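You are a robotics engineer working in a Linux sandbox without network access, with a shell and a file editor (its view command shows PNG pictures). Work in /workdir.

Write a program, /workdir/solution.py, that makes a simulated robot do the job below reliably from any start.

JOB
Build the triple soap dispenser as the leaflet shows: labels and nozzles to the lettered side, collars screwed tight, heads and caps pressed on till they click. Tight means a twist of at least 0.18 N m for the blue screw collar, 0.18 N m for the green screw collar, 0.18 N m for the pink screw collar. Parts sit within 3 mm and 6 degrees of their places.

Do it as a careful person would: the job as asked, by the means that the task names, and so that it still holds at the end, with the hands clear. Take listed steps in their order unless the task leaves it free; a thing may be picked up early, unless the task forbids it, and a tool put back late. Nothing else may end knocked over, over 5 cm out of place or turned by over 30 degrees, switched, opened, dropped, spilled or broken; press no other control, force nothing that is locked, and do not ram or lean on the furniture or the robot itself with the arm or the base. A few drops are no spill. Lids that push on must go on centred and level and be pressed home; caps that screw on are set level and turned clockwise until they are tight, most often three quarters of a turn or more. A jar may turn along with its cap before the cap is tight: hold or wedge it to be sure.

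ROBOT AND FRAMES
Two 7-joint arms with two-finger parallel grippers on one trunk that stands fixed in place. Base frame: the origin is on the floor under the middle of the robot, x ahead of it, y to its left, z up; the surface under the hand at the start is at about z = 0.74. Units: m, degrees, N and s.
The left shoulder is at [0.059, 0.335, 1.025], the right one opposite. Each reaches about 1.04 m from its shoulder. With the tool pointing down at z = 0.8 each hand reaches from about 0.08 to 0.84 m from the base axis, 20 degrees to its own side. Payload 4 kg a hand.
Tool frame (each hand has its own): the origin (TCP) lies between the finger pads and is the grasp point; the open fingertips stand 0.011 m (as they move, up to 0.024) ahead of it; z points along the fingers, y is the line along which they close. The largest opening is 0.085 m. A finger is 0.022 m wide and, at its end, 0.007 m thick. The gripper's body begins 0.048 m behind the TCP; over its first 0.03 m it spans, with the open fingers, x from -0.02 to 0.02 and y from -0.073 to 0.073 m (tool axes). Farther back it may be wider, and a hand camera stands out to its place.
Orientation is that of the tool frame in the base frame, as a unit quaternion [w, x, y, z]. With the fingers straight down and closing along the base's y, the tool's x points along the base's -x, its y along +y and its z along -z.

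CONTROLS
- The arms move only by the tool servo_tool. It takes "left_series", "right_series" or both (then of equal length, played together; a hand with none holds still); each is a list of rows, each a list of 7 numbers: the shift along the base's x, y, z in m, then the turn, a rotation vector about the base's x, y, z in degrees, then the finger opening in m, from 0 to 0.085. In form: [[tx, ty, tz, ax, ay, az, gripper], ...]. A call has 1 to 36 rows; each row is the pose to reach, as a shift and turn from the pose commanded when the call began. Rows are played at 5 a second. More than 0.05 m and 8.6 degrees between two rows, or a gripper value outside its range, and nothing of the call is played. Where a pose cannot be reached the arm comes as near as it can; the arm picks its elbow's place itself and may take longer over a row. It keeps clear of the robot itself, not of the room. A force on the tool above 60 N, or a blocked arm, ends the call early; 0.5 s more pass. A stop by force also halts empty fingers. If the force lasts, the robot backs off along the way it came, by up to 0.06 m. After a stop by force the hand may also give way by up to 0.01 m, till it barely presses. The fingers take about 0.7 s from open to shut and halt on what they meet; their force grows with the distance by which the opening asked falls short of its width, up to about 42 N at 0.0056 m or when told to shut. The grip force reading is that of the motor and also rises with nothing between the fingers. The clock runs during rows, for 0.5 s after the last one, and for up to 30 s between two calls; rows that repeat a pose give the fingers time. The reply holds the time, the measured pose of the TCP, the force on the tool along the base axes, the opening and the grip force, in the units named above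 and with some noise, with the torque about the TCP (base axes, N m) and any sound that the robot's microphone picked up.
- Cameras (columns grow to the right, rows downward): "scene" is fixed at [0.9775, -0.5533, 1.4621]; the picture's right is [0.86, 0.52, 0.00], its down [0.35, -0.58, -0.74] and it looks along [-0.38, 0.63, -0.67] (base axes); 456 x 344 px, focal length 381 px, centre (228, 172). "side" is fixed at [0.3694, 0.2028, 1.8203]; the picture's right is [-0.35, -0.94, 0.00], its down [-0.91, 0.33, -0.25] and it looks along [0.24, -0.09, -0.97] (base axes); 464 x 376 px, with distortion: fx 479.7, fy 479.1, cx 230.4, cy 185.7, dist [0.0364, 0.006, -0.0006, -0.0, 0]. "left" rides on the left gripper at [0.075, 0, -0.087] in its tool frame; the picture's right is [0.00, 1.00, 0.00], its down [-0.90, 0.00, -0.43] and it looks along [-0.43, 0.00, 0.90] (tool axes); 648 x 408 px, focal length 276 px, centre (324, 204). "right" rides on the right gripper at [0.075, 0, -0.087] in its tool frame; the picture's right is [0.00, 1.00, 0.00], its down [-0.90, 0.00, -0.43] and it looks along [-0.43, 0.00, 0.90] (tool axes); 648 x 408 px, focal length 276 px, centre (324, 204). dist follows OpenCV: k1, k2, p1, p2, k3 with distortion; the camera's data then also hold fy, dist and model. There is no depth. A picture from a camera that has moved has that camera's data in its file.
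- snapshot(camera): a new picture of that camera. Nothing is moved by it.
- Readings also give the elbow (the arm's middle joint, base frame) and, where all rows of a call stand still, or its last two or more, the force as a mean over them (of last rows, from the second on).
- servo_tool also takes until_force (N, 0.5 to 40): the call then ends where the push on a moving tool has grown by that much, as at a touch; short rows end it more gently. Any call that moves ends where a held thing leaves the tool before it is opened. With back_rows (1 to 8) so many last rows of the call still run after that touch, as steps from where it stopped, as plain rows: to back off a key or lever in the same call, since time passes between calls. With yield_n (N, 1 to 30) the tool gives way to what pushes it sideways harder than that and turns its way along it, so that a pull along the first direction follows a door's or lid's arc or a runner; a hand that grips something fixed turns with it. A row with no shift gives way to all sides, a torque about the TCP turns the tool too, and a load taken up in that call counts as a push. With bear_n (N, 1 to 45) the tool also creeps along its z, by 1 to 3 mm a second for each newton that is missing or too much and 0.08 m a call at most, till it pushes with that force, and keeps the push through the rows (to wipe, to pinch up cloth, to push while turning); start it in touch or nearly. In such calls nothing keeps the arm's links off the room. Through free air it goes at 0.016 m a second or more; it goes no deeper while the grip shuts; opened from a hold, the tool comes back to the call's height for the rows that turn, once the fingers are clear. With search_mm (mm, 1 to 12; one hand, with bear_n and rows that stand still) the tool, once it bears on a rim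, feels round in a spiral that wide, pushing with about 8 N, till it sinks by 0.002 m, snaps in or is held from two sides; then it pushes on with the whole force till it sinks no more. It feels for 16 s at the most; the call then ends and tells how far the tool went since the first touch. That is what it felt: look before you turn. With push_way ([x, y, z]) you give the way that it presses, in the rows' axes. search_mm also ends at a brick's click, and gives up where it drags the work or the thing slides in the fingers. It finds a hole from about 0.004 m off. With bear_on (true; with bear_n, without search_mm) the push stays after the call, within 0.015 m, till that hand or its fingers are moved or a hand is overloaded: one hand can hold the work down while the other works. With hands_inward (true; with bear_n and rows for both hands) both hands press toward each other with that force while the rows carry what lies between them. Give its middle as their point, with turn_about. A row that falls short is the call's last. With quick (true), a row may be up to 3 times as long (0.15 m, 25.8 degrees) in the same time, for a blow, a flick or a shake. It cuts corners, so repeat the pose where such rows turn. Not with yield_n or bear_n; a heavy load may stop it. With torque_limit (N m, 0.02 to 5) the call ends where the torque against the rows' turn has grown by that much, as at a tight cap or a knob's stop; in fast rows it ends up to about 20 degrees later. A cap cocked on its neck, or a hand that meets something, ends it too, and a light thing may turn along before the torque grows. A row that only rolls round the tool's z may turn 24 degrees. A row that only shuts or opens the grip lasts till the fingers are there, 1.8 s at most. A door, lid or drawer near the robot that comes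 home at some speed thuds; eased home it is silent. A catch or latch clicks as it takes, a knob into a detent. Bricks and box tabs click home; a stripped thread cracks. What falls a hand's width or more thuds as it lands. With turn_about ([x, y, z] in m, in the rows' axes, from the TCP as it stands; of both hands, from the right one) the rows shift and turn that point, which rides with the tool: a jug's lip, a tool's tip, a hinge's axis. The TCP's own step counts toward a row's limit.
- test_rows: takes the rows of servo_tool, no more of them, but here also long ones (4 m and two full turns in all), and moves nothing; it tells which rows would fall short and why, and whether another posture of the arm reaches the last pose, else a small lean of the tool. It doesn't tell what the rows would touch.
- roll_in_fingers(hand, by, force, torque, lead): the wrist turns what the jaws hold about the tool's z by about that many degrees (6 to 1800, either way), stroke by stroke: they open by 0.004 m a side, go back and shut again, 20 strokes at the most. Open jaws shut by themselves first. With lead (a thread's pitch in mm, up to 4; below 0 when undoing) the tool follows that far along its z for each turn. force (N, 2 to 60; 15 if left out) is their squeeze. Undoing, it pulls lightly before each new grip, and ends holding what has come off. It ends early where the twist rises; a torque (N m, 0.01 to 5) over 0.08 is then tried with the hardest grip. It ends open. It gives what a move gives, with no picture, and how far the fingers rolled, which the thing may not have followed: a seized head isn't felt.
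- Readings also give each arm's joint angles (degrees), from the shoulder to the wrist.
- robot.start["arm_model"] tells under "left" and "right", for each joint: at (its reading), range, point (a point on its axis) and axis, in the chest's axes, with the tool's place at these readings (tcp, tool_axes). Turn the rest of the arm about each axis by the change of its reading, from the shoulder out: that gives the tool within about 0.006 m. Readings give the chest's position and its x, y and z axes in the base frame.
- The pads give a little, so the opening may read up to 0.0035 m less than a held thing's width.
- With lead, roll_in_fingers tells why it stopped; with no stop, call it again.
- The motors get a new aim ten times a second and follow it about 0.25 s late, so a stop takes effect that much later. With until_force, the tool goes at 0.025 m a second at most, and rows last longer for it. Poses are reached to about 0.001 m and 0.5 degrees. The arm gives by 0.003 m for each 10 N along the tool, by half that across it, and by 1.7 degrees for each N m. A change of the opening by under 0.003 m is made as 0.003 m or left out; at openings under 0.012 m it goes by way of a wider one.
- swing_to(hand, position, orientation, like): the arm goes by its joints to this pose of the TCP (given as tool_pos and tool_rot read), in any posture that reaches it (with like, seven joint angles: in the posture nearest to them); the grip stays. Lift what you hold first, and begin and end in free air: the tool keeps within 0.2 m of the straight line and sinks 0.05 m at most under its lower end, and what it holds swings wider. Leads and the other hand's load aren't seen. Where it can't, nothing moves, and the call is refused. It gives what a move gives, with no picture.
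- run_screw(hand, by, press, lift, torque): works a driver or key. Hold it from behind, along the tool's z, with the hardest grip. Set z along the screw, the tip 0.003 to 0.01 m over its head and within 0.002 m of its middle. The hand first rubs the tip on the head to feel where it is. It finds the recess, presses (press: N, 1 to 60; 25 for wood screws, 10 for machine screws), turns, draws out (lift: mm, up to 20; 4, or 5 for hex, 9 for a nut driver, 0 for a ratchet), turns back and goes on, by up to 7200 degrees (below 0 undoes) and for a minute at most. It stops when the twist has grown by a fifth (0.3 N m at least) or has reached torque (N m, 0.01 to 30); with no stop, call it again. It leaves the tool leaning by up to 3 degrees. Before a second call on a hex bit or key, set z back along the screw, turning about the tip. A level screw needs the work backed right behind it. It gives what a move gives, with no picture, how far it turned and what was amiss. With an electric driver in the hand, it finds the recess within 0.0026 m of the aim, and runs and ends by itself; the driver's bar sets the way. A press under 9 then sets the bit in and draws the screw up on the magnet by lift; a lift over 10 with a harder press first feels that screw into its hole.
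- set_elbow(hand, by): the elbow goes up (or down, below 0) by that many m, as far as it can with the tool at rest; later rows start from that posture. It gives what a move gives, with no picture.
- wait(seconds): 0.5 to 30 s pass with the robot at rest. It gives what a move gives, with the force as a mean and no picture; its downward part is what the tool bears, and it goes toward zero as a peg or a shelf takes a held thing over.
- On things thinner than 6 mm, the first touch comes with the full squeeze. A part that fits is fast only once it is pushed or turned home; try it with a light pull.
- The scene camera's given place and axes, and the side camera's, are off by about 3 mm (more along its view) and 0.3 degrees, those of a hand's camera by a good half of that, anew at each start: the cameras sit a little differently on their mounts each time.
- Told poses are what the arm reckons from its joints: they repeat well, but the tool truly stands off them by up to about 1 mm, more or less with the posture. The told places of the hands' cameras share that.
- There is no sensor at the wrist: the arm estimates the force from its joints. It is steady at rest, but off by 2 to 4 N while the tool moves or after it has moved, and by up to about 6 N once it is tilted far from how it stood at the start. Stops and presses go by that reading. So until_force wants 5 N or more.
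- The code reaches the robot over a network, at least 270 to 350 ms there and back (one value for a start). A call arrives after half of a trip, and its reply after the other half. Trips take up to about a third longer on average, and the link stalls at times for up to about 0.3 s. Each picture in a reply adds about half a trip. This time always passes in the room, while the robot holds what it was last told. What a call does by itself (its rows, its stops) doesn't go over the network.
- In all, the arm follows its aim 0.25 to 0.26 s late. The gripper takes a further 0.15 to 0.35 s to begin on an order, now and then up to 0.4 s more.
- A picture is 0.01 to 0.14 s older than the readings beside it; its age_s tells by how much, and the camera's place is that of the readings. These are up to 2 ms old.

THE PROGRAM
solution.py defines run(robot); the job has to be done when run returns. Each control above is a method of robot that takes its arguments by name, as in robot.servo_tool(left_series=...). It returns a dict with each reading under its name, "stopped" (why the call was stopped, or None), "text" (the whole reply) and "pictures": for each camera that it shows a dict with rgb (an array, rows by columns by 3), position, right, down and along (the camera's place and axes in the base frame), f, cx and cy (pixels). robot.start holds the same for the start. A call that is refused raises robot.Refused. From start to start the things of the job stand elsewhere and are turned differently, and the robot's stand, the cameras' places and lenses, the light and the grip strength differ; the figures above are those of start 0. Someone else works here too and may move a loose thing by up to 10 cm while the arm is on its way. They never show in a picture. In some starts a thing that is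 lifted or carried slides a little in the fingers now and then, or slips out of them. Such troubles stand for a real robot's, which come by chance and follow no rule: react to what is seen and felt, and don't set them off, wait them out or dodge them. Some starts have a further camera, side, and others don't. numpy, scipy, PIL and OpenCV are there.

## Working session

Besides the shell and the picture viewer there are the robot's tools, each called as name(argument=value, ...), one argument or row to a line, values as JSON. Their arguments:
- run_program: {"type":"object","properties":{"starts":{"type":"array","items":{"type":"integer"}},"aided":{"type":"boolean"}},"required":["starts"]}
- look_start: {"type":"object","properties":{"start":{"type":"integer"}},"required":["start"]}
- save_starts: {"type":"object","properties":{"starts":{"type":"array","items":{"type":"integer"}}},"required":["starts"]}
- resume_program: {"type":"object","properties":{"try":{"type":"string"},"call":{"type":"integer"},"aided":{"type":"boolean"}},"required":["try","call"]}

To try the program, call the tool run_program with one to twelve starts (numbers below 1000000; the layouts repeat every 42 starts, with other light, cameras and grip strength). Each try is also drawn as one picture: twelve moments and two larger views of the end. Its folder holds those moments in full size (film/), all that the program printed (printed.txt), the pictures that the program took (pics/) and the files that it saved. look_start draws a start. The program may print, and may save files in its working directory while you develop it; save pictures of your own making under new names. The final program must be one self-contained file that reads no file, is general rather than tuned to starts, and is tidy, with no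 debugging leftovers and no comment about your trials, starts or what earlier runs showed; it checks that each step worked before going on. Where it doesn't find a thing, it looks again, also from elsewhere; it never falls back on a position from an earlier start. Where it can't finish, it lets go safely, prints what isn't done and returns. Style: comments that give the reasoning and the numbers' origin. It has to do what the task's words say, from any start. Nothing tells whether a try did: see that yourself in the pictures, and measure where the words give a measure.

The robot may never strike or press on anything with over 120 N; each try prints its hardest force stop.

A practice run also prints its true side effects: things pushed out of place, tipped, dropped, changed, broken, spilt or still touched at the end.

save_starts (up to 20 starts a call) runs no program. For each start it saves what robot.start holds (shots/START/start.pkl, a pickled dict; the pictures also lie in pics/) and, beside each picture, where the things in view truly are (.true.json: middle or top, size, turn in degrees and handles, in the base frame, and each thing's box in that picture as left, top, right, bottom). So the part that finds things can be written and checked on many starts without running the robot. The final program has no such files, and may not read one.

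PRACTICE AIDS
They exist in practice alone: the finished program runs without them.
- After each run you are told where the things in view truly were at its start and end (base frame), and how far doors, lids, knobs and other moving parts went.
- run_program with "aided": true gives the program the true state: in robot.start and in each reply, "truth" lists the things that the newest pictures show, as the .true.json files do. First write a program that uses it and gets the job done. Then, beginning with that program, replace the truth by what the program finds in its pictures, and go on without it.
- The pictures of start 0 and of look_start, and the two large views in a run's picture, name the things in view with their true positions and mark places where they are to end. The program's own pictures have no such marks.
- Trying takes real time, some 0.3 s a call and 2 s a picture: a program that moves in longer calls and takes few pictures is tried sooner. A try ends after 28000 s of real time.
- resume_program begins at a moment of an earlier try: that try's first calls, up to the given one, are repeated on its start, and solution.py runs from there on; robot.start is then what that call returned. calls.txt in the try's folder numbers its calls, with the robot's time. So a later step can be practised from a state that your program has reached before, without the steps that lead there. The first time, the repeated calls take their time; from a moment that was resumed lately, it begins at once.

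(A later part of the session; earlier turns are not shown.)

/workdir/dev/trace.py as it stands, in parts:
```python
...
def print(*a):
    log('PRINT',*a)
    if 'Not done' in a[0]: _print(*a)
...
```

run_program(
  starts=[140,141,142,143,144,145,146,147,148,149,150,151],
)

```text
start 140: the program ran to its end; ended at 1708 s after 899 calls; force stops 0; side effects: none; picture: runs/039_start140/film.png
truly, at the start (base frame, m): dispenser stand middle [0.737, 0.169, 0.796], turned 91.0 degrees; blue dispenser bottle middle [0.513, 0.349, 0.796], turned 77.0 degrees; pump insert middle [0.725, -0.104, 0.812], turned -88.0 degrees; green dispenser bottle middle [0.507, 0.21, 0.796], turned -97.0 degrees; pump insert middle [0.726, -0.154, 0.812], turned -88.0 degrees; pink dispenser bottle middle [0.555, 0.506, 0.796], turned 165.0 degrees; pump insert middle [0.727, -0.204, 0.812], turned -88.0 degrees; yoke plate middle [0.635, 0.3, 0.758], turned -86.0 degrees; blue screw collar middle [0.808, -0.118, 0.749], turned 167.0 degrees; blue pump head middle [0.853, -0.207, 0.75], turned 83.0 degrees; green screw collar middle [0.639, -0.202, 0.749], turned -22.0 degrees; green pump head middle [0.558, -0.219, 0.75], turned 83.0 degrees; pink screw collar middle [0.557, -0.079, 0.749], turned -76.0 degrees; pink pump head middle [0.636, 0.077, 0.75], turned 92.0 degrees; lock cap middle [0.562, 0.127, 0.749], turned -96.0 degrees; lock cap middle [0.721, 0.45, 0.749], turned -126.0 degrees
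truly, at the end (base frame, m): dispenser stand middle [0.738, 0.168, 0.796], turned 90.0 degrees; blue dispenser bottle middle [0.739, 0.1, 0.804], turned 90.0 degrees; pump insert middle [0.738, 0.099, 0.843], turned -75.0 degrees; green dispenser bottle middle [0.738, 0.168, 0.804], turned 90.0 degrees; pump insert middle [0.737, 0.168, 0.843], turned -47.0 degrees; pink dispenser bottle middle [0.737, 0.236, 0.804], turned 90.0 degrees; pump insert middle [0.738, 0.236, 0.843], turned -74.0 degrees; yoke plate middle [0.738, 0.168, 0.838], turned -89.0 degrees; blue screw collar middle [0.739, 0.1, 0.857], turned -174.0 degrees; blue pump head middle [0.751, 0.1, 0.902], turned 90.0 degrees; green screw collar middle [0.738, 0.168, 0.857], turned -21.0 degrees; green pump head middle [0.75, 0.168, 0.902], turned 91.0 degrees; pink screw collar middle [0.737, 0.236, 0.857], turned -53.0 degrees; pink pump head middle [0.749, 0.236, 0.902], turned 89.0 degrees; lock cap middle [0.738, 0.054, 0.851], turned -66.0 degrees; lock cap middle [0.737, 0.282, 0.851], turned -140.0 degrees
Setback: the pink head has turned
Setback: the pink head has turned
Setback: the pink head has turned
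Setback: the pink head has turned
Setback: the pink head has turned
The dispenser is built.

start 141: the program ran to its end; ended at 1241 s after 611 calls; force stops 0; side effects: none; picture: runs/039_start141/film.png
truly, at the start (base frame, m): dispenser stand middle [0.637, 0.034, 0.796], turned -85.0 degrees; blue dispenser bottle middle [0.454, 0.212, 0.796], turned -103.0 degrees; pump insert middle [0.722, -0.243, 0.812], turned -85.0 degrees; green dispenser bottle middle [0.72, 0.41, 0.796], turned 23.0 degrees; pump insert middle [0.727, -0.292, 0.812], turned -85.0 degrees; pink dispenser bottle middle [0.467, 0.375, 0.796], turned 32.0 degrees; pump insert middle [0.731, -0.342, 0.812], turned -85.0 degrees; yoke plate middle [0.57, 0.34, 0.758], turned -90.0 degrees; blue screw collar middle [0.776, 0.079, 0.749], turned 65.0 degrees; blue pump head middle [0.454, 0.023, 0.75], turned -151.0 degrees; green screw collar middle [0.543, -0.197, 0.749], turned -113.0 degrees; green pump head middle [0.518, -0.015, 0.75], turned -162.0 degrees; pink screw collar middle [0.453, -0.121, 0.749], turned -92.0 degrees; pink pump head middle [0.484, -0.31, 0.75], turned 35.0 degrees; lock cap middle [0.473, 0.126, 0.749], turned 51.0 degrees; lock cap middle [0.496, 0.487, 0.749], turned -108.0 degrees
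truly, at the end (base frame, m): dispenser stand middle [0.637, 0.034, 0.796], turned -85.0 degrees; blue dispenser bottle middle [0.631, 0.101, 0.804], turned -84.0 degrees; pump insert middle [0.631, 0.101, 0.843], turned -54.0 degrees; green dispenser bottle middle [0.637, 0.033, 0.804], turned -85.0 degrees; pump insert middle [0.637, 0.033, 0.843], turned -56.0 degrees; pink dispenser bottle middle [0.643, -0.034, 0.804], turned -86.0 degrees; pump insert middle [0.643, -0.034, 0.843], turned -57.0 degrees; yoke plate middle [0.637, 0.034, 0.838], turned -84.0 degrees; blue screw collar middle [0.631, 0.101, 0.857], turned 44.0 degrees; blue pump head middle [0.619, 0.1, 0.902], turned -84.0 degrees; green screw collar middle [0.637, 0.033, 0.857], turned -106.0 degrees; green pump head middle [0.625, 0.032, 0.902], turned -85.0 degrees; pink screw collar middle [0.643, -0.034, 0.857], turned -88.0 degrees; pink pump head middle [0.631, -0.035, 0.902], turned -85.0 degrees; lock cap middle [0.626, 0.147, 0.851], turned 56.0 degrees; lock cap middle [0.648, -0.08, 0.851], turned 106.0 degrees
The dispenser is built.

start 142: the program ran to its end; ended at 1320 s after 645 calls; force stops 0; side effects: none; picture: runs/039_start142/film.png
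truly, at the start (base frame, m): dispenser stand middle [0.568, 0.045, 0.796], turned -88.0 degrees; blue dispenser bottle middle [0.707, 0.169, 0.796], turned -37.0 degrees; pump insert middle [0.71, -0.13, 0.812], turned -104.0 degrees; green dispenser bottle middle [0.552, 0.532, 0.796], turned 15.0 degrees; pump insert middle [0.698, -0.179, 0.812], turned -104.0 degrees; pink dispenser bottle middle [0.466, 0.083, 0.796], turned 84.0 degrees; pump insert middle [0.687, -0.228, 0.812], turned -104.0 degrees; yoke plate middle [0.516, 0.341, 0.758], turned -91.0 degrees; blue screw collar middle [0.699, -0.013, 0.749], turned -127.0 degrees; blue pump head middle [0.548, -0.19, 0.75], turned 71.0 degrees; green screw collar middle [0.661, -0.373, 0.749], turned 166.0 degrees; green pump head middle [0.393, -0.085, 0.75], turned -21.0 degrees; pink screw collar middle [0.843, -0.249, 0.749], turned -137.0 degrees; pink pump head middle [0.46, -0.001, 0.75], turned 96.0 degrees; lock cap middle [0.74, 0.294, 0.749], turned 59.0 degrees; lock cap middle [0.418, 0.145, 0.749], turned -3.0 degrees
truly, at the end (base frame, m): dispenser stand middle [0.569, 0.045, 0.796], turned -88.0 degrees; blue dispenser bottle middle [0.567, 0.113, 0.804], turned -88.0 degrees; pump insert middle [0.567, 0.114, 0.843], turned -75.0 degrees; green dispenser bottle middle [0.569, 0.045, 0.804], turned -89.0 degrees; pump insert middle [0.568, 0.044, 0.843], turned -94.0 degrees; pink dispenser bottle middle [0.571, -0.023, 0.804], turned -90.0 degrees; pump insert middle [0.571, -0.023, 0.843], turned -90.0 degrees; yoke plate middle [0.569, 0.045, 0.838], turned -88.0 degrees; blue screw collar middle [0.567, 0.113, 0.857], turned -138.0 degrees; blue pump head middle [0.555,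 0.113, 0.902], turned -87.0 degrees; green screw collar middle [0.569, 0.045, 0.857], turned -162.0 degrees; green pump head middle [0.557, 0.044, 0.902], turned -89.0 degrees; pink screw collar middle [0.571, -0.023, 0.857], turned -119.0 degrees; pink pump head middle [0.559, -0.023, 0.902], turned -88.0 degrees; lock cap middle [0.572, -0.069, 0.851], turned 28.0 degrees; lock cap middle [0.565, 0.159, 0.851], turned 12.0 degrees
Setback: the cap is not where it was
The dispenser is built.

start 143: the program ran to its end; ended at 1735 s after 820 calls; force stops 0; side effects: none; picture: runs/039_start143/film.png
truly, at the start (base frame, m): dispenser stand middle [0.54, -0.153, 0.796], turned 109.0 degrees; blue dispenser bottle middle [0.73, 0.207, 0.796], turned 20.0 degrees; pump insert middle [0.686, -0.387, 0.812], turned -79.0 degrees; green dispenser bottle middle [0.705, 0.12, 0.796], turned 172.0 degrees; pump insert middle [0.696, -0.436, 0.812], turned -79.0 degrees; pink dispenser bottle middle [0.455, 0.065, 0.796], turned -112.0 degrees; pump insert middle [0.706, -0.485, 0.812], turned -79.0 degrees; yoke plate middle [0.556, 0.213, 0.758], turned -95.0 degrees; blue screw collar middle [0.493, -0.548, 0.749], turned 64.0 degrees; blue pump head middle [0.427, -0.479, 0.75], turned 143.0 degrees; green screw collar middle [0.751, -0.277, 0.749], turned -79.0 degrees; green pump head middle [0.729, -0.173, 0.75], turned -144.0 degrees; pink screw collar middle [0.795, -0.109, 0.749], turned -148.0 degrees; pink pump head middle [0.814, -0.505, 0.75], turned 63.0 degrees; lock cap middle [0.659, -0.032, 0.749], turned 108.0 degrees; lock cap middle [0.724, 0.37, 0.749], turned -165.0 degrees
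truly, at the end (base frame, m): dispenser stand middle [0.54, -0.153, 0.796], turned 109.0 degrees; blue dispenser bottle middle [0.562, -0.218, 0.804], turned 107.0 degrees; pump insert middle [0.563, -0.218, 0.843], turned -56.0 degrees; green dispenser bottle middle [0.541, -0.153, 0.804], turned 107.0 degrees; pump insert middle [0.54, -0.153, 0.843], turned -43.0 degrees; pink dispenser bottle middle [0.519, -0.089, 0.804], turned 109.0 degrees; pump insert middle [0.52, -0.089, 0.843], turned -147.0 degrees; yoke plate middle [0.54, -0.153, 0.838], turned -71.0 degrees; blue screw collar middle [0.562, -0.218, 0.857], turned 134.0 degrees; blue pump head middle [0.574, -0.214, 0.902], turned 109.0 degrees; green screw collar middle [0.541, -0.153, 0.857], turned -71.0 degrees; green pump head middle [0.552, -0.149, 0.902], turned 109.0 degrees; pink screw collar middle [0.519, -0.089, 0.857], turned 174.0 degrees; pink pump head middle [0.53, -0.085, 0.902], turned 109.0 degrees; lock cap middle [0.577, -0.261, 0.851], turned 82.0 degrees; lock cap middle [0.504, -0.045, 0.851], turned 154.0 degrees
Setback: stopped in row 14 (right hand): the held thing left the tool; the commanded pose is now the measured one
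Setback: the green bottle is not where it was
Setback: the insert has slipped in the fingers
Setback: stopped in row 12 (right hand): the held thing left the tool; the commanded pose is now the measured one
The dispenser is built.

start 144: the program ran to its end; ended at 1254 s after 619 calls; force stops 0; side effects: none; picture: runs/039_start144/film.png
truly, at the start (base frame, m): dispenser stand middle [0.674, 0.099, 0.796], turned 83.0 degrees; blue dispenser bottle middle [0.538, 0.156, 0.796], turned -146.0 degrees; pump insert middle [0.75, -0.207, 0.812], turned -102.0 degrees; green dispenser bottle middle [0.706, 0.405, 0.796], turned -133.0 degrees; pump insert middle [0.739, -0.256, 0.812], turned -102.0 degrees; pink dispenser bottle middle [0.775, 0.256, 0.796], turned 79.0 degrees; pump insert middle [0.728, -0.305, 0.812], turned -102.0 degrees; yoke plate middle [0.563, 0.334, 0.758], turned -83.0 degrees; blue screw collar middle [0.578, -0.127, 0.749], turned -8.0 degrees; blue pump head middle [0.477, -0.084, 0.75], turned -60.0 degrees; green screw collar middle [0.623, -0.254, 0.749], turned 103.0 degrees; green pump head middle [0.462, -0.381, 0.75], turned 111.0 degrees; pink screw collar middle [0.507, 0.036, 0.749], turned -133.0 degrees; pink pump head middle [0.54, -0.281, 0.75], turned 81.0 degrees; lock cap middle [0.399, 0.275, 0.749], turned 168.0 degrees; lock cap middle [0.637, 0.38, 0.749], turned 105.0 degrees
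truly, at the end (base frame, m): dispenser stand middle [0.675, 0.099, 0.796], turned 83.0 degrees; blue dispenser bottle middle [0.667, 0.03, 0.804], turned 83.0 degrees; pump insert middle [0.667, 0.031, 0.843], turned -83.0 degrees; green dispenser bottle middle [0.675, 0.099, 0.804], turned 83.0 degrees; pump insert middle [0.675, 0.098, 0.843], turned -68.0 degrees; pink dispenser bottle middle [0.683, 0.166, 0.804], turned 82.0 degrees; pump insert middle [0.683, 0.166, 0.843], turned -22.0 degrees; yoke plate middle [0.675, 0.098, 0.838], turned -97.0 degrees; blue screw collar middle [0.667, 0.03, 0.857], turned -13.0 degrees; blue pump head middle [0.679, 0.029, 0.902], turned 82.0 degrees; green screw collar middle [0.675, 0.099, 0.857], turned -174.0 degrees; green pump head middle [0.687, 0.098, 0.902], turned 83.0 degrees; pink screw collar middle [0.683, 0.166, 0.857], turned -125.0 degrees; pink pump head middle [0.695, 0.165, 0.902], turned 84.0 degrees; lock cap middle [0.661, -0.015, 0.851], turned 131.0 degrees; lock cap middle [0.688, 0.212, 0.851], turned 98.0 degrees
The dispenser is built.

start 145: the program ran to its end; ended at 1215 s after 587 calls; force stops 0; side effects: none; picture: runs/039_start145/film.png
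truly, at the start (base frame, m): dispenser stand middle [0.595, -0.094, 0.796], turned -35.0 degrees; blue dispenser bottle middle [0.779, 0.024, 0.796], turned 29.0 degrees; pump insert middle [0.572, -0.352, 0.812], turned -90.0 degrees; green dispenser bottle middle [0.687, 0.091, 0.796], turned 88.0 degrees; pump insert middle [0.572, -0.402, 0.812], turned -90.0 degrees; pink dispenser bottle middle [0.654, 0.213, 0.796], turned 101.0 degrees; pump insert middle [0.573, -0.452, 0.812], turned -90.0 degrees; yoke plate middle [0.57, 0.19, 0.758], turned -90.0 degrees; blue screw collar middle [0.774, -0.199, 0.749], turned 22.0 degrees; blue pump head middle [0.492, -0.476, 0.75], turned 45.0 degrees; green screw collar middle [0.535, -0.243, 0.749], turned -145.0 degrees; green pump head middle [0.623, -0.244, 0.75], turned -113.0 degrees; pink screw collar middle [0.79, -0.075, 0.749], turned -62.0 degrees; pink pump head middle [0.721, -0.27, 0.75], turned -154.0 degrees; lock cap middle [0.696, 0.154, 0.749], turned 60.0 degrees; lock cap middle [0.489, 0.102, 0.749], turned -20.0 degrees
truly, at the end (base frame, m): dispenser stand middle [0.595, -0.094, 0.796], turned -35.0 degrees; blue dispenser bottle middle [0.539, -0.055, 0.804], turned -36.0 degrees; pump insert middle [0.539, -0.055, 0.843], turned -52.0 degrees; green dispenser bottle middle [0.595, -0.094, 0.804], turned -36.0 degrees; pump insert middle [0.595, -0.094, 0.843], turned -65.0 degrees; pink dispenser bottle middle [0.651, -0.133, 0.804], turned -36.0 degrees; pump insert middle [0.651, -0.133, 0.843], turned -66.0 degrees; yoke plate middle [0.595, -0.094, 0.838], turned -35.0 degrees; blue screw collar middle [0.539, -0.055, 0.857], turned 31.0 degrees; blue pump head middle [0.532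, -0.065, 0.902], turned -35.0 degrees; green screw collar middle [0.595, -0.094, 0.857], turned -149.0 degrees; green pump head middle [0.588, -0.104, 0.902], turned -35.0 degrees; pink screw collar middle [0.651, -0.133, 0.857], turned -79.0 degrees; pink pump head middle [0.644, -0.143, 0.902], turned -35.0 degrees; lock cap middle [0.688, -0.159, 0.851], turned 41.0 degrees; lock cap middle [0.501, -0.029, 0.851], turned -25.0 degrees
The dispenser is built.

start 146: the program ran to its end; ended at 1368 s after 671 calls; force stops 0; side effects: none; picture: runs/039_start146/film.png
truly, at the start (base frame, m): dispenser stand middle [0.54, -0.043, 0.796], turned -91.0 degrees; blue dispenser bottle middle [0.695, 0.201, 0.796], turned 163.0 degrees; pump insert middle [0.598, -0.26, 0.812], turned -86.0 degrees; green dispenser bottle middle [0.677, 0.369, 0.796], turned 22.0 degrees; pump insert middle [0.601, -0.309, 0.812], turned -86.0 degrees; pink dispenser bottle middle [0.635, -0.157, 0.796], turned -55.0 degrees; pump insert middle [0.604, -0.359, 0.812], turned -86.0 degrees; yoke plate middle [0.556, 0.27, 0.758], turned -78.0 degrees; blue screw collar middle [0.663, -0.034, 0.749], turned 108.0 degrees; blue pump head middle [0.404, -0.389, 0.75], turned 121.0 degrees; green screw collar middle [0.493, -0.289, 0.749], turned -141.0 degrees; green pump head middle [0.519, -0.42, 0.75], turned -163.0 degrees; pink screw collar middle [0.738, -0.163, 0.749], turned -68.0 degrees; pink pump head middle [0.445, -0.037, 0.75], turned 61.0 degrees; lock cap middle [0.44, 0.274, 0.749], turned -111.0 degrees; lock cap middle [0.417, 0.026, 0.749], turned 57.0 degrees
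truly, at the end (base frame, m): dispenser stand middle [0.54, -0.043, 0.796], turned -91.0 degrees; blue dispenser bottle middle [0.541, 0.025, 0.804], turned -92.0 degrees; pump insert middle [0.541, 0.025, 0.843], turned -62.0 degrees; green dispenser bottle middle [0.54, -0.043, 0.804], turned -92.0 degrees; pump insert middle [0.541, -0.043, 0.843], turned -63.0 degrees; pink dispenser bottle middle [0.54, -0.111, 0.804], turned -91.0 degrees; pump insert middle [0.54, -0.111, 0.843], turned -65.0 degrees; yoke plate middle [0.54, -0.044, 0.838], turned -91.0 degrees; blue screw collar middle [0.541, 0.025, 0.857], turned 96.0 degrees; blue pump head middle [0.529, 0.025, 0.902], turned -90.0 degrees; green screw collar middle [0.54, -0.043, 0.857], turned -122.0 degrees; green pump head middle [0.528, -0.043, 0.902], turned -91.0 degrees; pink screw collar middle [0.54, -0.111, 0.857], turned -82.0 degrees; pink pump head middle [0.528, -0.111, 0.902], turned -91.0 degrees; lock cap middle [0.539, -0.157, 0.851], turned -142.0 degrees; lock cap middle [0.542, 0.071, 0.851], turned 73.0 degrees
Setback: the pink head has turned
Setback: the pink head has turned
The dispenser is built.

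start 147: the program ran to its end; ended at 1334 s after 698 calls; force stops 0; side effects: none; picture: runs/039_start147/film.png
truly, at the start (base frame, m): dispenser stand middle [0.66, -0.01, 0.796], turned -90.0 degrees; blue dispenser bottle middle [0.751, 0.113, 0.796], turned -105.0 degrees; pump insert middle [0.752, -0.208, 0.812], turned -86.0 degrees; green dispenser bottle middle [0.509, 0.325, 0.796], turned -72.0 degrees; pump insert middle [0.755, -0.258, 0.812], turned -86.0 degrees; pink dispenser bottle middle [0.761, -0.034, 0.796], turned -171.0 degrees; pump insert middle [0.759, -0.308, 0.812], turned -86.0 degrees; yoke plate middle [0.637, 0.336, 0.758], turned -85.0 degrees; blue screw collar middle [0.624, -0.191, 0.749], turned -7.0 degrees; blue pump head middle [0.647, -0.383, 0.75], turned -115.0 degrees; green screw collar middle [0.6, -0.318, 0.749], turned -127.0 degrees; green pump head middle [0.495, -0.033, 0.75], turned -20.0 degrees; pink screw collar middle [0.503, -0.23, 0.749], turned -173.0 degrees; pink pump head middle [0.581, -0.056, 0.75], turned -151.0 degrees; lock cap middle [0.749, 0.175, 0.749], turned -134.0 degrees; lock cap middle [0.709, 0.325, 0.749], turned 82.0 degrees
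truly, at the end (base frame, m): dispenser stand middle [0.66, -0.01, 0.796], turned -90.0 degrees; blue dispenser bottle middle [0.661, 0.059, 0.804], turned -90.0 degrees; pump insert middle [0.661, 0.059, 0.843], turned -63.0 degrees; green dispenser bottle middle [0.661, -0.01, 0.804], turned -92.0 degrees; pump insert middle [0.661, -0.009, 0.843], turned -64.0 degrees; pink dispenser bottle middle [0.661, -0.077, 0.804], turned -90.0 degrees; pump insert middle [0.661, -0.077, 0.843], turned -59.0 degrees; yoke plate middle [0.661, -0.01, 0.838], turned -90.0 degrees; blue screw collar middle [0.661, 0.059, 0.857], turned -32.0 degrees; blue pump head middle [0.649, 0.059, 0.902], turned -89.0 degrees; green screw collar middle [0.661, -0.01, 0.857], turned -91.0 degrees; green pump head middle [0.649, -0.01, 0.902], turned -90.0 degrees; pink screw collar middle [0.661, -0.077, 0.857], turned 163.0 degrees; pink pump head middle [0.649, -0.078, 0.902], turned -89.0 degrees; lock cap middle [0.661, 0.104, 0.851], turned -149.0 degrees; lock cap middle [0.66, -0.124, 0.851], turned 0.0 degrees
The dispenser is built.

start 148: the program ran to its end; ended at 1292 s after 632 calls; force stops 0; side effects: none; picture: runs/039_start148/film.png
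truly, at the start (base frame, m): dispenser stand middle [0.479, 0.081, 0.796], turned -173.0 degrees; blue dispenser bottle middle [0.585, 0.213, 0.796], turned 138.0 degrees; pump insert middle [0.521, -0.287, 0.812], turned -84.0 degrees; green dispenser bottle middle [0.323, 0.44, 0.796], turned -88.0 degrees; pump insert middle [0.526, -0.337, 0.812], turned -84.0 degrees; pink dispenser bottle middle [0.277, 0.094, 0.796], turned 76.0 degrees; pump insert middle [0.532, -0.386, 0.812], turned -84.0 degrees; yoke plate middle [0.404, 0.283, 0.758], turned -90.0 degrees; blue screw collar middle [0.589, -0.464, 0.749], turned 129.0 degrees; blue pump head middle [0.437, -0.108, 0.75], turned -141.0 degrees; green screw collar middle [0.58, -0.107, 0.749], turned 126.0 degrees; green pump head middle [0.399, -0.299, 0.75], turned -82.0 degrees; pink screw collar middle [0.331, -0.193, 0.749], turned 58.0 degrees; pink pump head middle [0.331, -0.486, 0.75], turned 24.0 degrees; lock cap middle [0.271, 0.24, 0.749], turned 64.0 degrees; lock cap middle [0.554, 0.441, 0.749], turned -141.0 degrees
truly, at the end (base frame, m): dispenser stand middle [0.479, 0.081, 0.796], turned -173.0 degrees; blue dispenser bottle middle [0.547, 0.088, 0.804], turned -175.0 degrees; pump insert middle [0.546, 0.088, 0.843], turned -56.0 degrees; green dispenser bottle middle [0.479, 0.08, 0.804], turned -175.0 degrees; pump insert middle [0.48, 0.081, 0.843], turned -55.0 degrees; pink dispenser bottle middle [0.412, 0.073, 0.804], turned -174.0 degrees; pump insert middle [0.412, 0.073, 0.843], turned -25.0 degrees; yoke plate middle [0.479, 0.081, 0.838], turned -174.0 degrees; blue screw collar middle [0.547, 0.088, 0.857], turned 101.0 degrees; blue pump head middle [0.545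, 0.1, 0.902], turned -174.0 degrees; green screw collar middle [0.479, 0.08, 0.857], turned 139.0 degrees; green pump head middle [0.478, 0.092, 0.902], turned -174.0 degrees; pink screw collar middle [0.412, 0.073, 0.857], turned 69.0 degrees; pink pump head middle [0.411, 0.085, 0.902], turned -176.0 degrees; lock cap middle [0.366, 0.068, 0.851], turned 86.0 degrees; lock cap middle [0.592, 0.094, 0.851], turned -179.0 degrees
The dispenser is built.

start 149: the program ran to its end; ended at 1446 s after 675 calls; force stops 0; side effects: none; picture: runs/039_start149/film.png
truly, at the start (base frame, m): dispenser stand middle [0.474, 0.098, 0.796], turned -93.0 degrees; blue dispenser bottle middle [0.515, 0.499, 0.796], turned 21.0 degrees; pump insert middle [0.461, -0.151, 0.812], turned -87.0 degrees; green dispenser bottle middle [0.612, 0.306, 0.796], turned 147.0 degrees; pump insert middle [0.463, -0.201, 0.812], turned -87.0 degrees; pink dispenser bottle middle [0.625, 0.103, 0.796], turned 84.0 degrees; pump insert middle [0.466, -0.251, 0.812], turned -87.0 degrees; yoke plate middle [0.427, 0.391, 0.758], turned -85.0 degrees; blue screw collar middle [0.297, -0.013, 0.749], turned 31.0 degrees; blue pump head middle [0.363, 0.0, 0.75], turned -106.0 degrees; green screw collar middle [0.468, -0.071, 0.749], turned 99.0 degrees; green pump head middle [0.289, -0.166, 0.75], turned -135.0 degrees; pink screw collar middle [0.354, -0.092, 0.749], turned 155.0 degrees; pink pump head middle [0.447, -0.356, 0.75], turned 174.0 degrees; lock cap middle [0.27, 0.113, 0.749], turned -21.0 degrees; lock cap middle [0.301, 0.328, 0.749], turned 30.0 degrees
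truly, at the end (base frame, m): dispenser stand middle [0.474, 0.098, 0.796], turned -93.0 degrees; blue dispenser bottle middle [0.478, 0.165, 0.804], turned -94.0 degrees; pump insert middle [0.478, 0.165, 0.843], turned -64.0 degrees; green dispenser bottle middle [0.475, 0.097, 0.804], turned -93.0 degrees; pump insert middle [0.474, 0.097, 0.843], turned -65.0 degrees; pink dispenser bottle middle [0.471, 0.03, 0.804], turned -94.0 degrees; pump insert middle [0.47, 0.03, 0.843], turned -65.0 degrees; yoke plate middle [0.474, 0.097, 0.838], turned -93.0 degrees; blue screw collar middle [0.478, 0.165, 0.857], turned 46.0 degrees; blue pump head middle [0.466, 0.166, 0.902], turned -93.0 degrees; green screw collar middle [0.475, 0.097, 0.857], turned 112.0 degrees; green pump head middle [0.463, 0.098, 0.902], turned -96.0 degrees; pink screw collar middle [0.471, 0.03, 0.857], turned 155.0 degrees; pink pump head middle [0.459, 0.031, 0.902], turned -93.0 degrees; lock cap middle [0.481, 0.211, 0.851], turned -1.0 degrees; lock cap middle [0.468, -0.016, 0.851], turned -108.0 degrees
Setback: stopped in row 16 (right hand): the held thing left the tool; the commanded pose is now the measured one
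The dispenser is built.

start 150: the program ran to its end; ended at 1396 s after 682 calls; force stops 0; side effects: none; picture: runs/039_start150/film.png
truly, at the start (base frame, m): dispenser stand middle [0.666, -0.121, 0.796], turned -117.0 degrees; blue dispenser bottle middle [0.476, -0.018, 0.796], turned -99.0 degrees; pump insert middle [0.688, -0.324, 0.812], turned -75.0 degrees; green dispenser bottle middle [0.415, 0.202, 0.796], turned 146.0 degrees; pump insert middle [0.702, -0.372, 0.812], turned -75.0 degrees; pink dispenser bottle middle [0.69, 0.069, 0.796], turned -46.0 degrees; pump insert middle [0.715, -0.42, 0.812], turned -75.0 degrees; yoke plate middle [0.521, 0.195, 0.758], turned -91.0 degrees; blue screw collar middle [0.486, -0.517, 0.749], turned 104.0 degrees; blue pump head middle [0.461, -0.402, 0.75], turned 4.0 degrees; green screw collar middle [0.43, -0.209, 0.749], turned -90.0 degrees; green pump head middle [0.415, 0.093, 0.75], turned 6.0 degrees; pink screw collar middle [0.402, -0.396, 0.749], turned -70.0 degrees; pink pump head middle [0.605, -0.444, 0.75], turned -30.0 degrees; lock cap middle [0.54, -0.131, 0.749], turned 7.0 degrees; lock cap middle [0.611, 0.266, 0.749], turned -52.0 degrees
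truly, at the end (base frame, m): dispenser stand middle [0.666, -0.121, 0.796], turned -117.0 degrees; blue dispenser bottle middle [0.697, -0.061, 0.804], turned -118.0 degrees; pump insert middle [0.697, -0.061, 0.843], turned -61.0 degrees; green dispenser bottle middle [0.666, -0.121, 0.804], turned -119.0 degrees; pump insert middle [0.665, -0.121, 0.843], turned -58.0 degrees; pink dispenser bottle middle [0.635, -0.182, 0.804], turned -118.0 degrees; pump insert middle [0.635, -0.182, 0.843], turned -57.0 degrees; yoke plate middle [0.666, -0.121, 0.838], turned -118.0 degrees; blue screw collar middle [0.697, -0.061, 0.857], turned -122.0 degrees; blue pump head middle [0.687, -0.056, 0.902], turned -117.0 degrees; green screw collar middle [0.666, -0.121, 0.857], turned -66.0 degrees; green pump head middle [0.655, -0.116, 0.902], turned -118.0 degrees; pink screw collar middle [0.635, -0.182, 0.857], turned -18.0 degrees; pink pump head middle [0.624, -0.176, 0.902], turned -118.0 degrees; lock cap middle [0.718, -0.02, 0.851], turned 63.0 degrees; lock cap middle [0.614, -0.223, 0.851], turned -56.0 degrees
Setback: the blue collar is not where it was
Setback: stopped in row 15 (right hand): the held thing left the tool; the commanded pose is now the measured one
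The dispenser is built.

start 151: the program ran to its end; ended at 794 s after 437 calls; force stops 0; side effects: none; picture: runs/039_start151/film.png
truly, at the start (base frame, m): dispenser stand middle [0.515, 0.055, 0.796], turned -93.0 degrees; blue dispenser bottle middle [0.59, 0.313, 0.796], turned -172.0 degrees; pump insert middle [0.497, -0.247, 0.812], turned -75.0 degrees; green dispenser bottle middle [0.656, 0.19, 0.796], turned -35.0 degrees; pump insert middle [0.51, -0.295, 0.812], turned -75.0 degrees; pink dispenser bottle middle [0.625, 0.099, 0.796], turned 14.0 degrees; pump insert middle [0.524, -0.343, 0.812], turned -75.0 degrees; yoke plate middle [0.419, 0.344, 0.758], turned -82.0 degrees; blue screw collar middle [0.52, -0.145, 0.749], turned -37.0 degrees; blue pump head middle [0.358, -0.391, 0.75], turned 15.0 degrees; green screw collar middle [0.664, 0.029, 0.749], turned 37.0 degrees; green pump head middle [0.407, -0.26, 0.75], turned -179.0 degrees; pink screw collar middle [0.395, 0.058, 0.749], turned 102.0 degrees; pink pump head middle [0.616, -0.225, 0.75], turned 3.0 degrees; lock cap middle [0.429, -0.015, 0.749], turned -106.0 degrees; lock cap middle [0.389, 0.167, 0.749], turned -78.0 degrees
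truly, at the end (base frame, m): dispenser stand middle [0.515, 0.055, 0.796], turned -93.0 degrees; blue dispenser bottle middle [0.518, 0.122, 0.804], turned -93.0 degrees; pump insert middle [0.497, -0.247, 0.812], turned -75.0 degrees; green dispenser bottle middle [0.515, 0.054, 0.804], turned -93.0 degrees; pump insert middle [0.51, -0.295, 0.812], turned -75.0 degrees; pink dispenser bottle middle [0.511, -0.014, 0.804], turned -93.0 degrees; pump insert middle [0.524, -0.343, 0.812], turned -75.0 degrees; yoke plate middle [0.515, 0.054, 0.838], turned -93.0 degrees; blue screw collar middle [0.52, -0.145, 0.749], turned -37.0 degrees; blue pump head middle [0.358, -0.391, 0.75], turned 15.0 degrees; green screw collar middle [0.664, 0.029, 0.749], turned 37.0 degrees; green pump head middle [0.407, -0.26, 0.75], turned -179.0 degrees; pink screw collar middle [0.395, 0.058, 0.749], turned 102.0 degrees; pink pump head middle [0.616, -0.225, 0.75], turned 3.0 degrees; lock cap middle [0.429, -0.015, 0.749], turned -106.0 degrees; lock cap middle [0.377, 0.165, 0.749], turned -77.0 degrees
Setback: the stand is not where it was
Setback: the stand is not where it was
Setback: the stand is not where it was
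Setback: the stand is not where it was
Setback: the stand is not where it was
Setback: the stand is not where it was
Setback: the stand is not where it was
Setback: the stand is not where it was
Setback: the stand is not where it was
Setback: the stand is not where it was
Setback: the stand is not where it was
Setback: the stand is not where it was
Setback: the stand is not where it was
Setback: the stand is not where it was
Setback: the stand is not where it was
Setback: the stand is not where it was
Stopped: it went wrong too often. Not done: left cap, right cap, blue bottle's insert, green bottle's insert, pink bottle's insert, blue collar, green collar, pink collar, blue head, green head, pink head.
```

```bash
cd /workdir; ls runs/039_start151/pics | grep png | sed -n 36,52p | tr '\n' ' '; cat runs/039_start151/pics/$(ls runs/039_start151/pics | grep json | sed -n 44p) | head -c 600; grep snapshot runs/039_start151/calls.txt | sed -n 36,52p | tr '\n' ';'
```

```text
152_left.png 159_left.png 163_left.png 168_left.png 176_left.png 180_left.png 184_left.png 188_left.png 195_left.png 199_left.png 204_left.png 211_left.png 217_right.png 220_right.png 227_right.png 231_right.png 237_right.png {"position": [0.5165, 0.1098, 1.016], "right": [0.9986, -0.0514, -0.0014], "down": [-0.0493, -0.9638, 0.262], "along": [-0.0149, -0.2616, -0.965], "f": 276.4, "cx": 324.0, "cy": 204.0, "age_s": 0.051}147 265.5 s snapshot;150 271.4 s snapshot;154 281.8 s snapshot;157 288.6 s snapshot;164 300.9 s snapshot;167 304.6 s snapshot;172 312.0 s snapshot;178 321.4 s snapshot;183 338.1 s snapshot;186 345.6 s snapshot;192 356.7 s snapshot;196 361.7 s snapshot;202 370.4 s snapshot;205 374.1 s snapshot;208 377.8 s snapshot;211 388.6 s snapshot;217 397.0 s snapshot;
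```

```bash
cd /workdir && python3 - <<'EOF'
import cv2,glob,numpy as np
fs=sorted(glob.glob('runs/039_start151/pics/*.png'))
print([f.split('/')[-1][:-4] for f in fs[30:62]])
sel=[f for f in fs if f.split('/')[-1][:3] in ('176','180','184','188','195','199')]
ims=[cv2.putText(cv2.imread(f),f.split('/')[-1],(5,20),0,.6,(0,255,255),2) for f in sel]
cv2.imwrite('view/held.png',np.vstack([np.hstack(ims[k:k+2]) for k in range(0,6,2)]))
EOF
```

```text
['127_left', '132_left', '141_left', '144_left', '149_left', '152_left', '159_left', '163_left', '168_left', '176_left', '180_left', '184_left', '188_left', '195_left', '199_left', '204_left', '211_left', '217_right', '220_right', '227_right', '231_right', '237_right', '240_right', '244_right', '247_right', '254_right', '257_right', '260_right', '263_right', '270_right', '273_right', '276_right']
```

View /workdir/view/held.png

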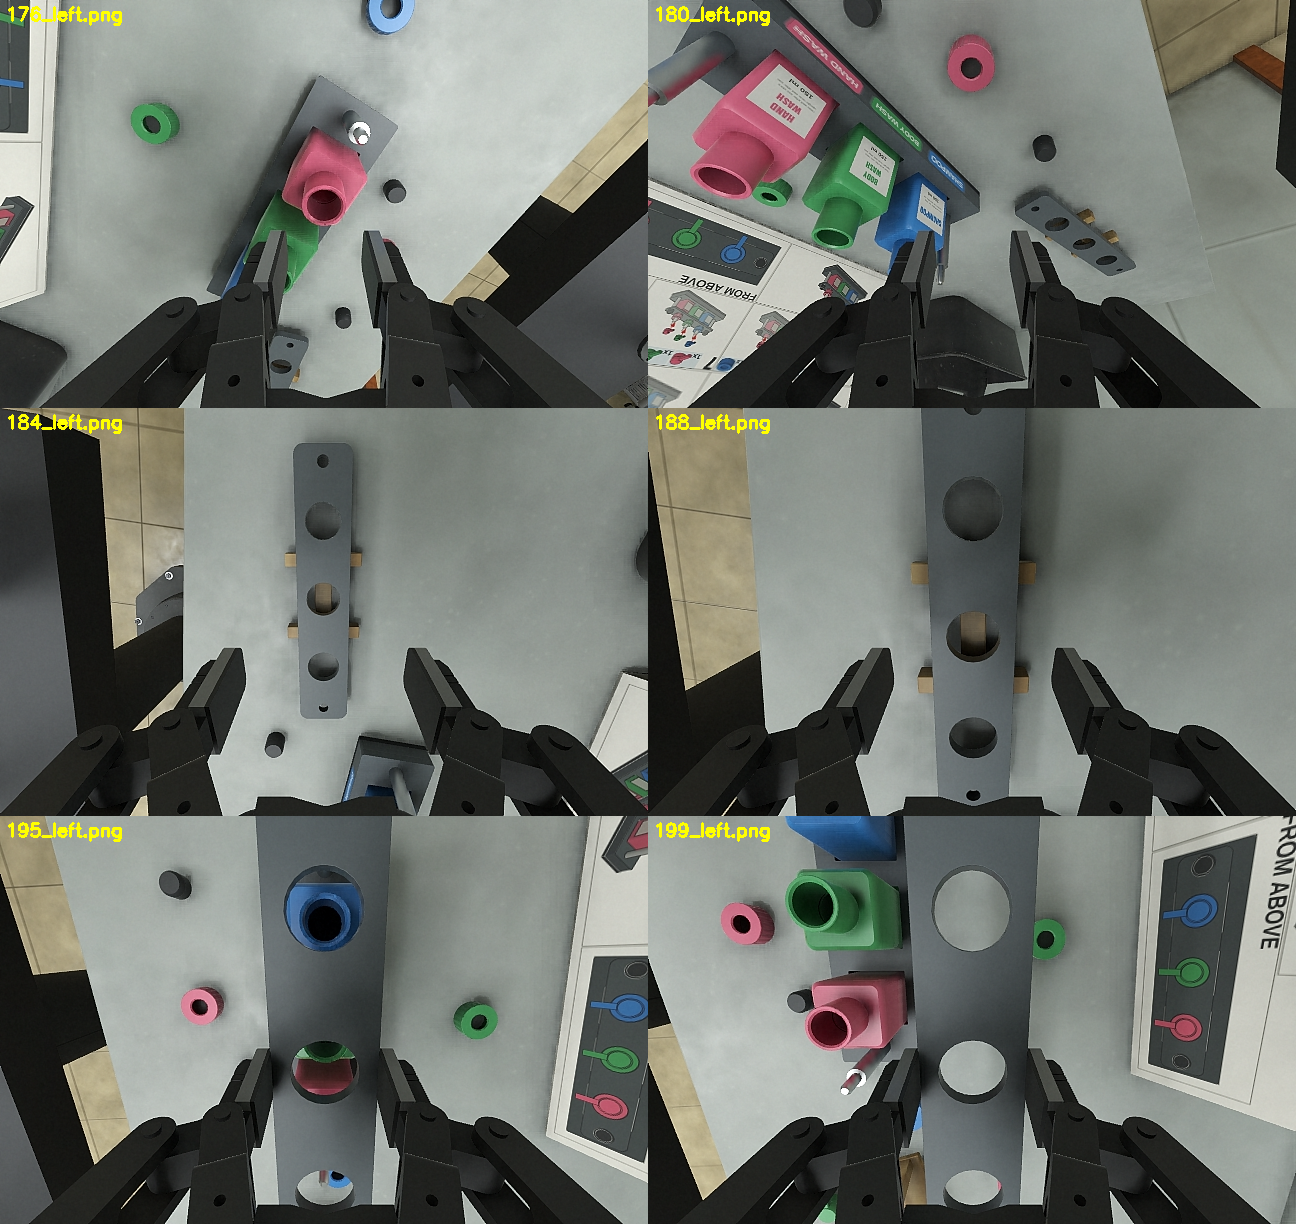

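```bash
cd /workdir && md5sum solution.py && wc -l src/*.py && ls runs | tail -15 && cat runs/039_start151/printed.txt | head -50
```

```text
2a189a277dffb667350a13ef7cfb6459  solution.py
    25 src/a_head.py
    66 src/b_geom.py
   142 src/c_shape.py
   125 src/d_parts.py
   239 src/e_vision.py
   154 src/f_fallen.py
   196 src/f_find.py
   306 src/g_arm.py
   245 src/h_plan.py
   363 src/i_bench.py
   535 src/j_job.py
  2396 total
036_start131
037_start131
038_start131
039_start140
039_start141
039_start142
039_start143
039_start144
039_start145
039_start146
039_start147
039_start148
039_start149
039_start150
039_start151
Setback: the stand is not where it was
Setback: the stand is not where it was
Setback: the stand is not where it was
Setback: the stand is not where it was
Setback: the stand is not where it was
Setback: the stand is not where it was
Setback: the stand is not where it was
Setback: the stand is not where it was
Setback: the stand is not where it was
Setback: the stand is not where it was
Setback: the stand is not where it was
Setback: the stand is not where it was
Setback: the stand is not where it was
Setback: the stand is not where it was
Setback: the stand is not where it was
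Setback: the stand is not where it was
Stopped: it went wrong too often. Not done: left cap, right cap, blue bottle's insert, green bottle's insert, pink bottle's insert, blue collar, green collar, pink collar, blue head, green head, pink head.
```

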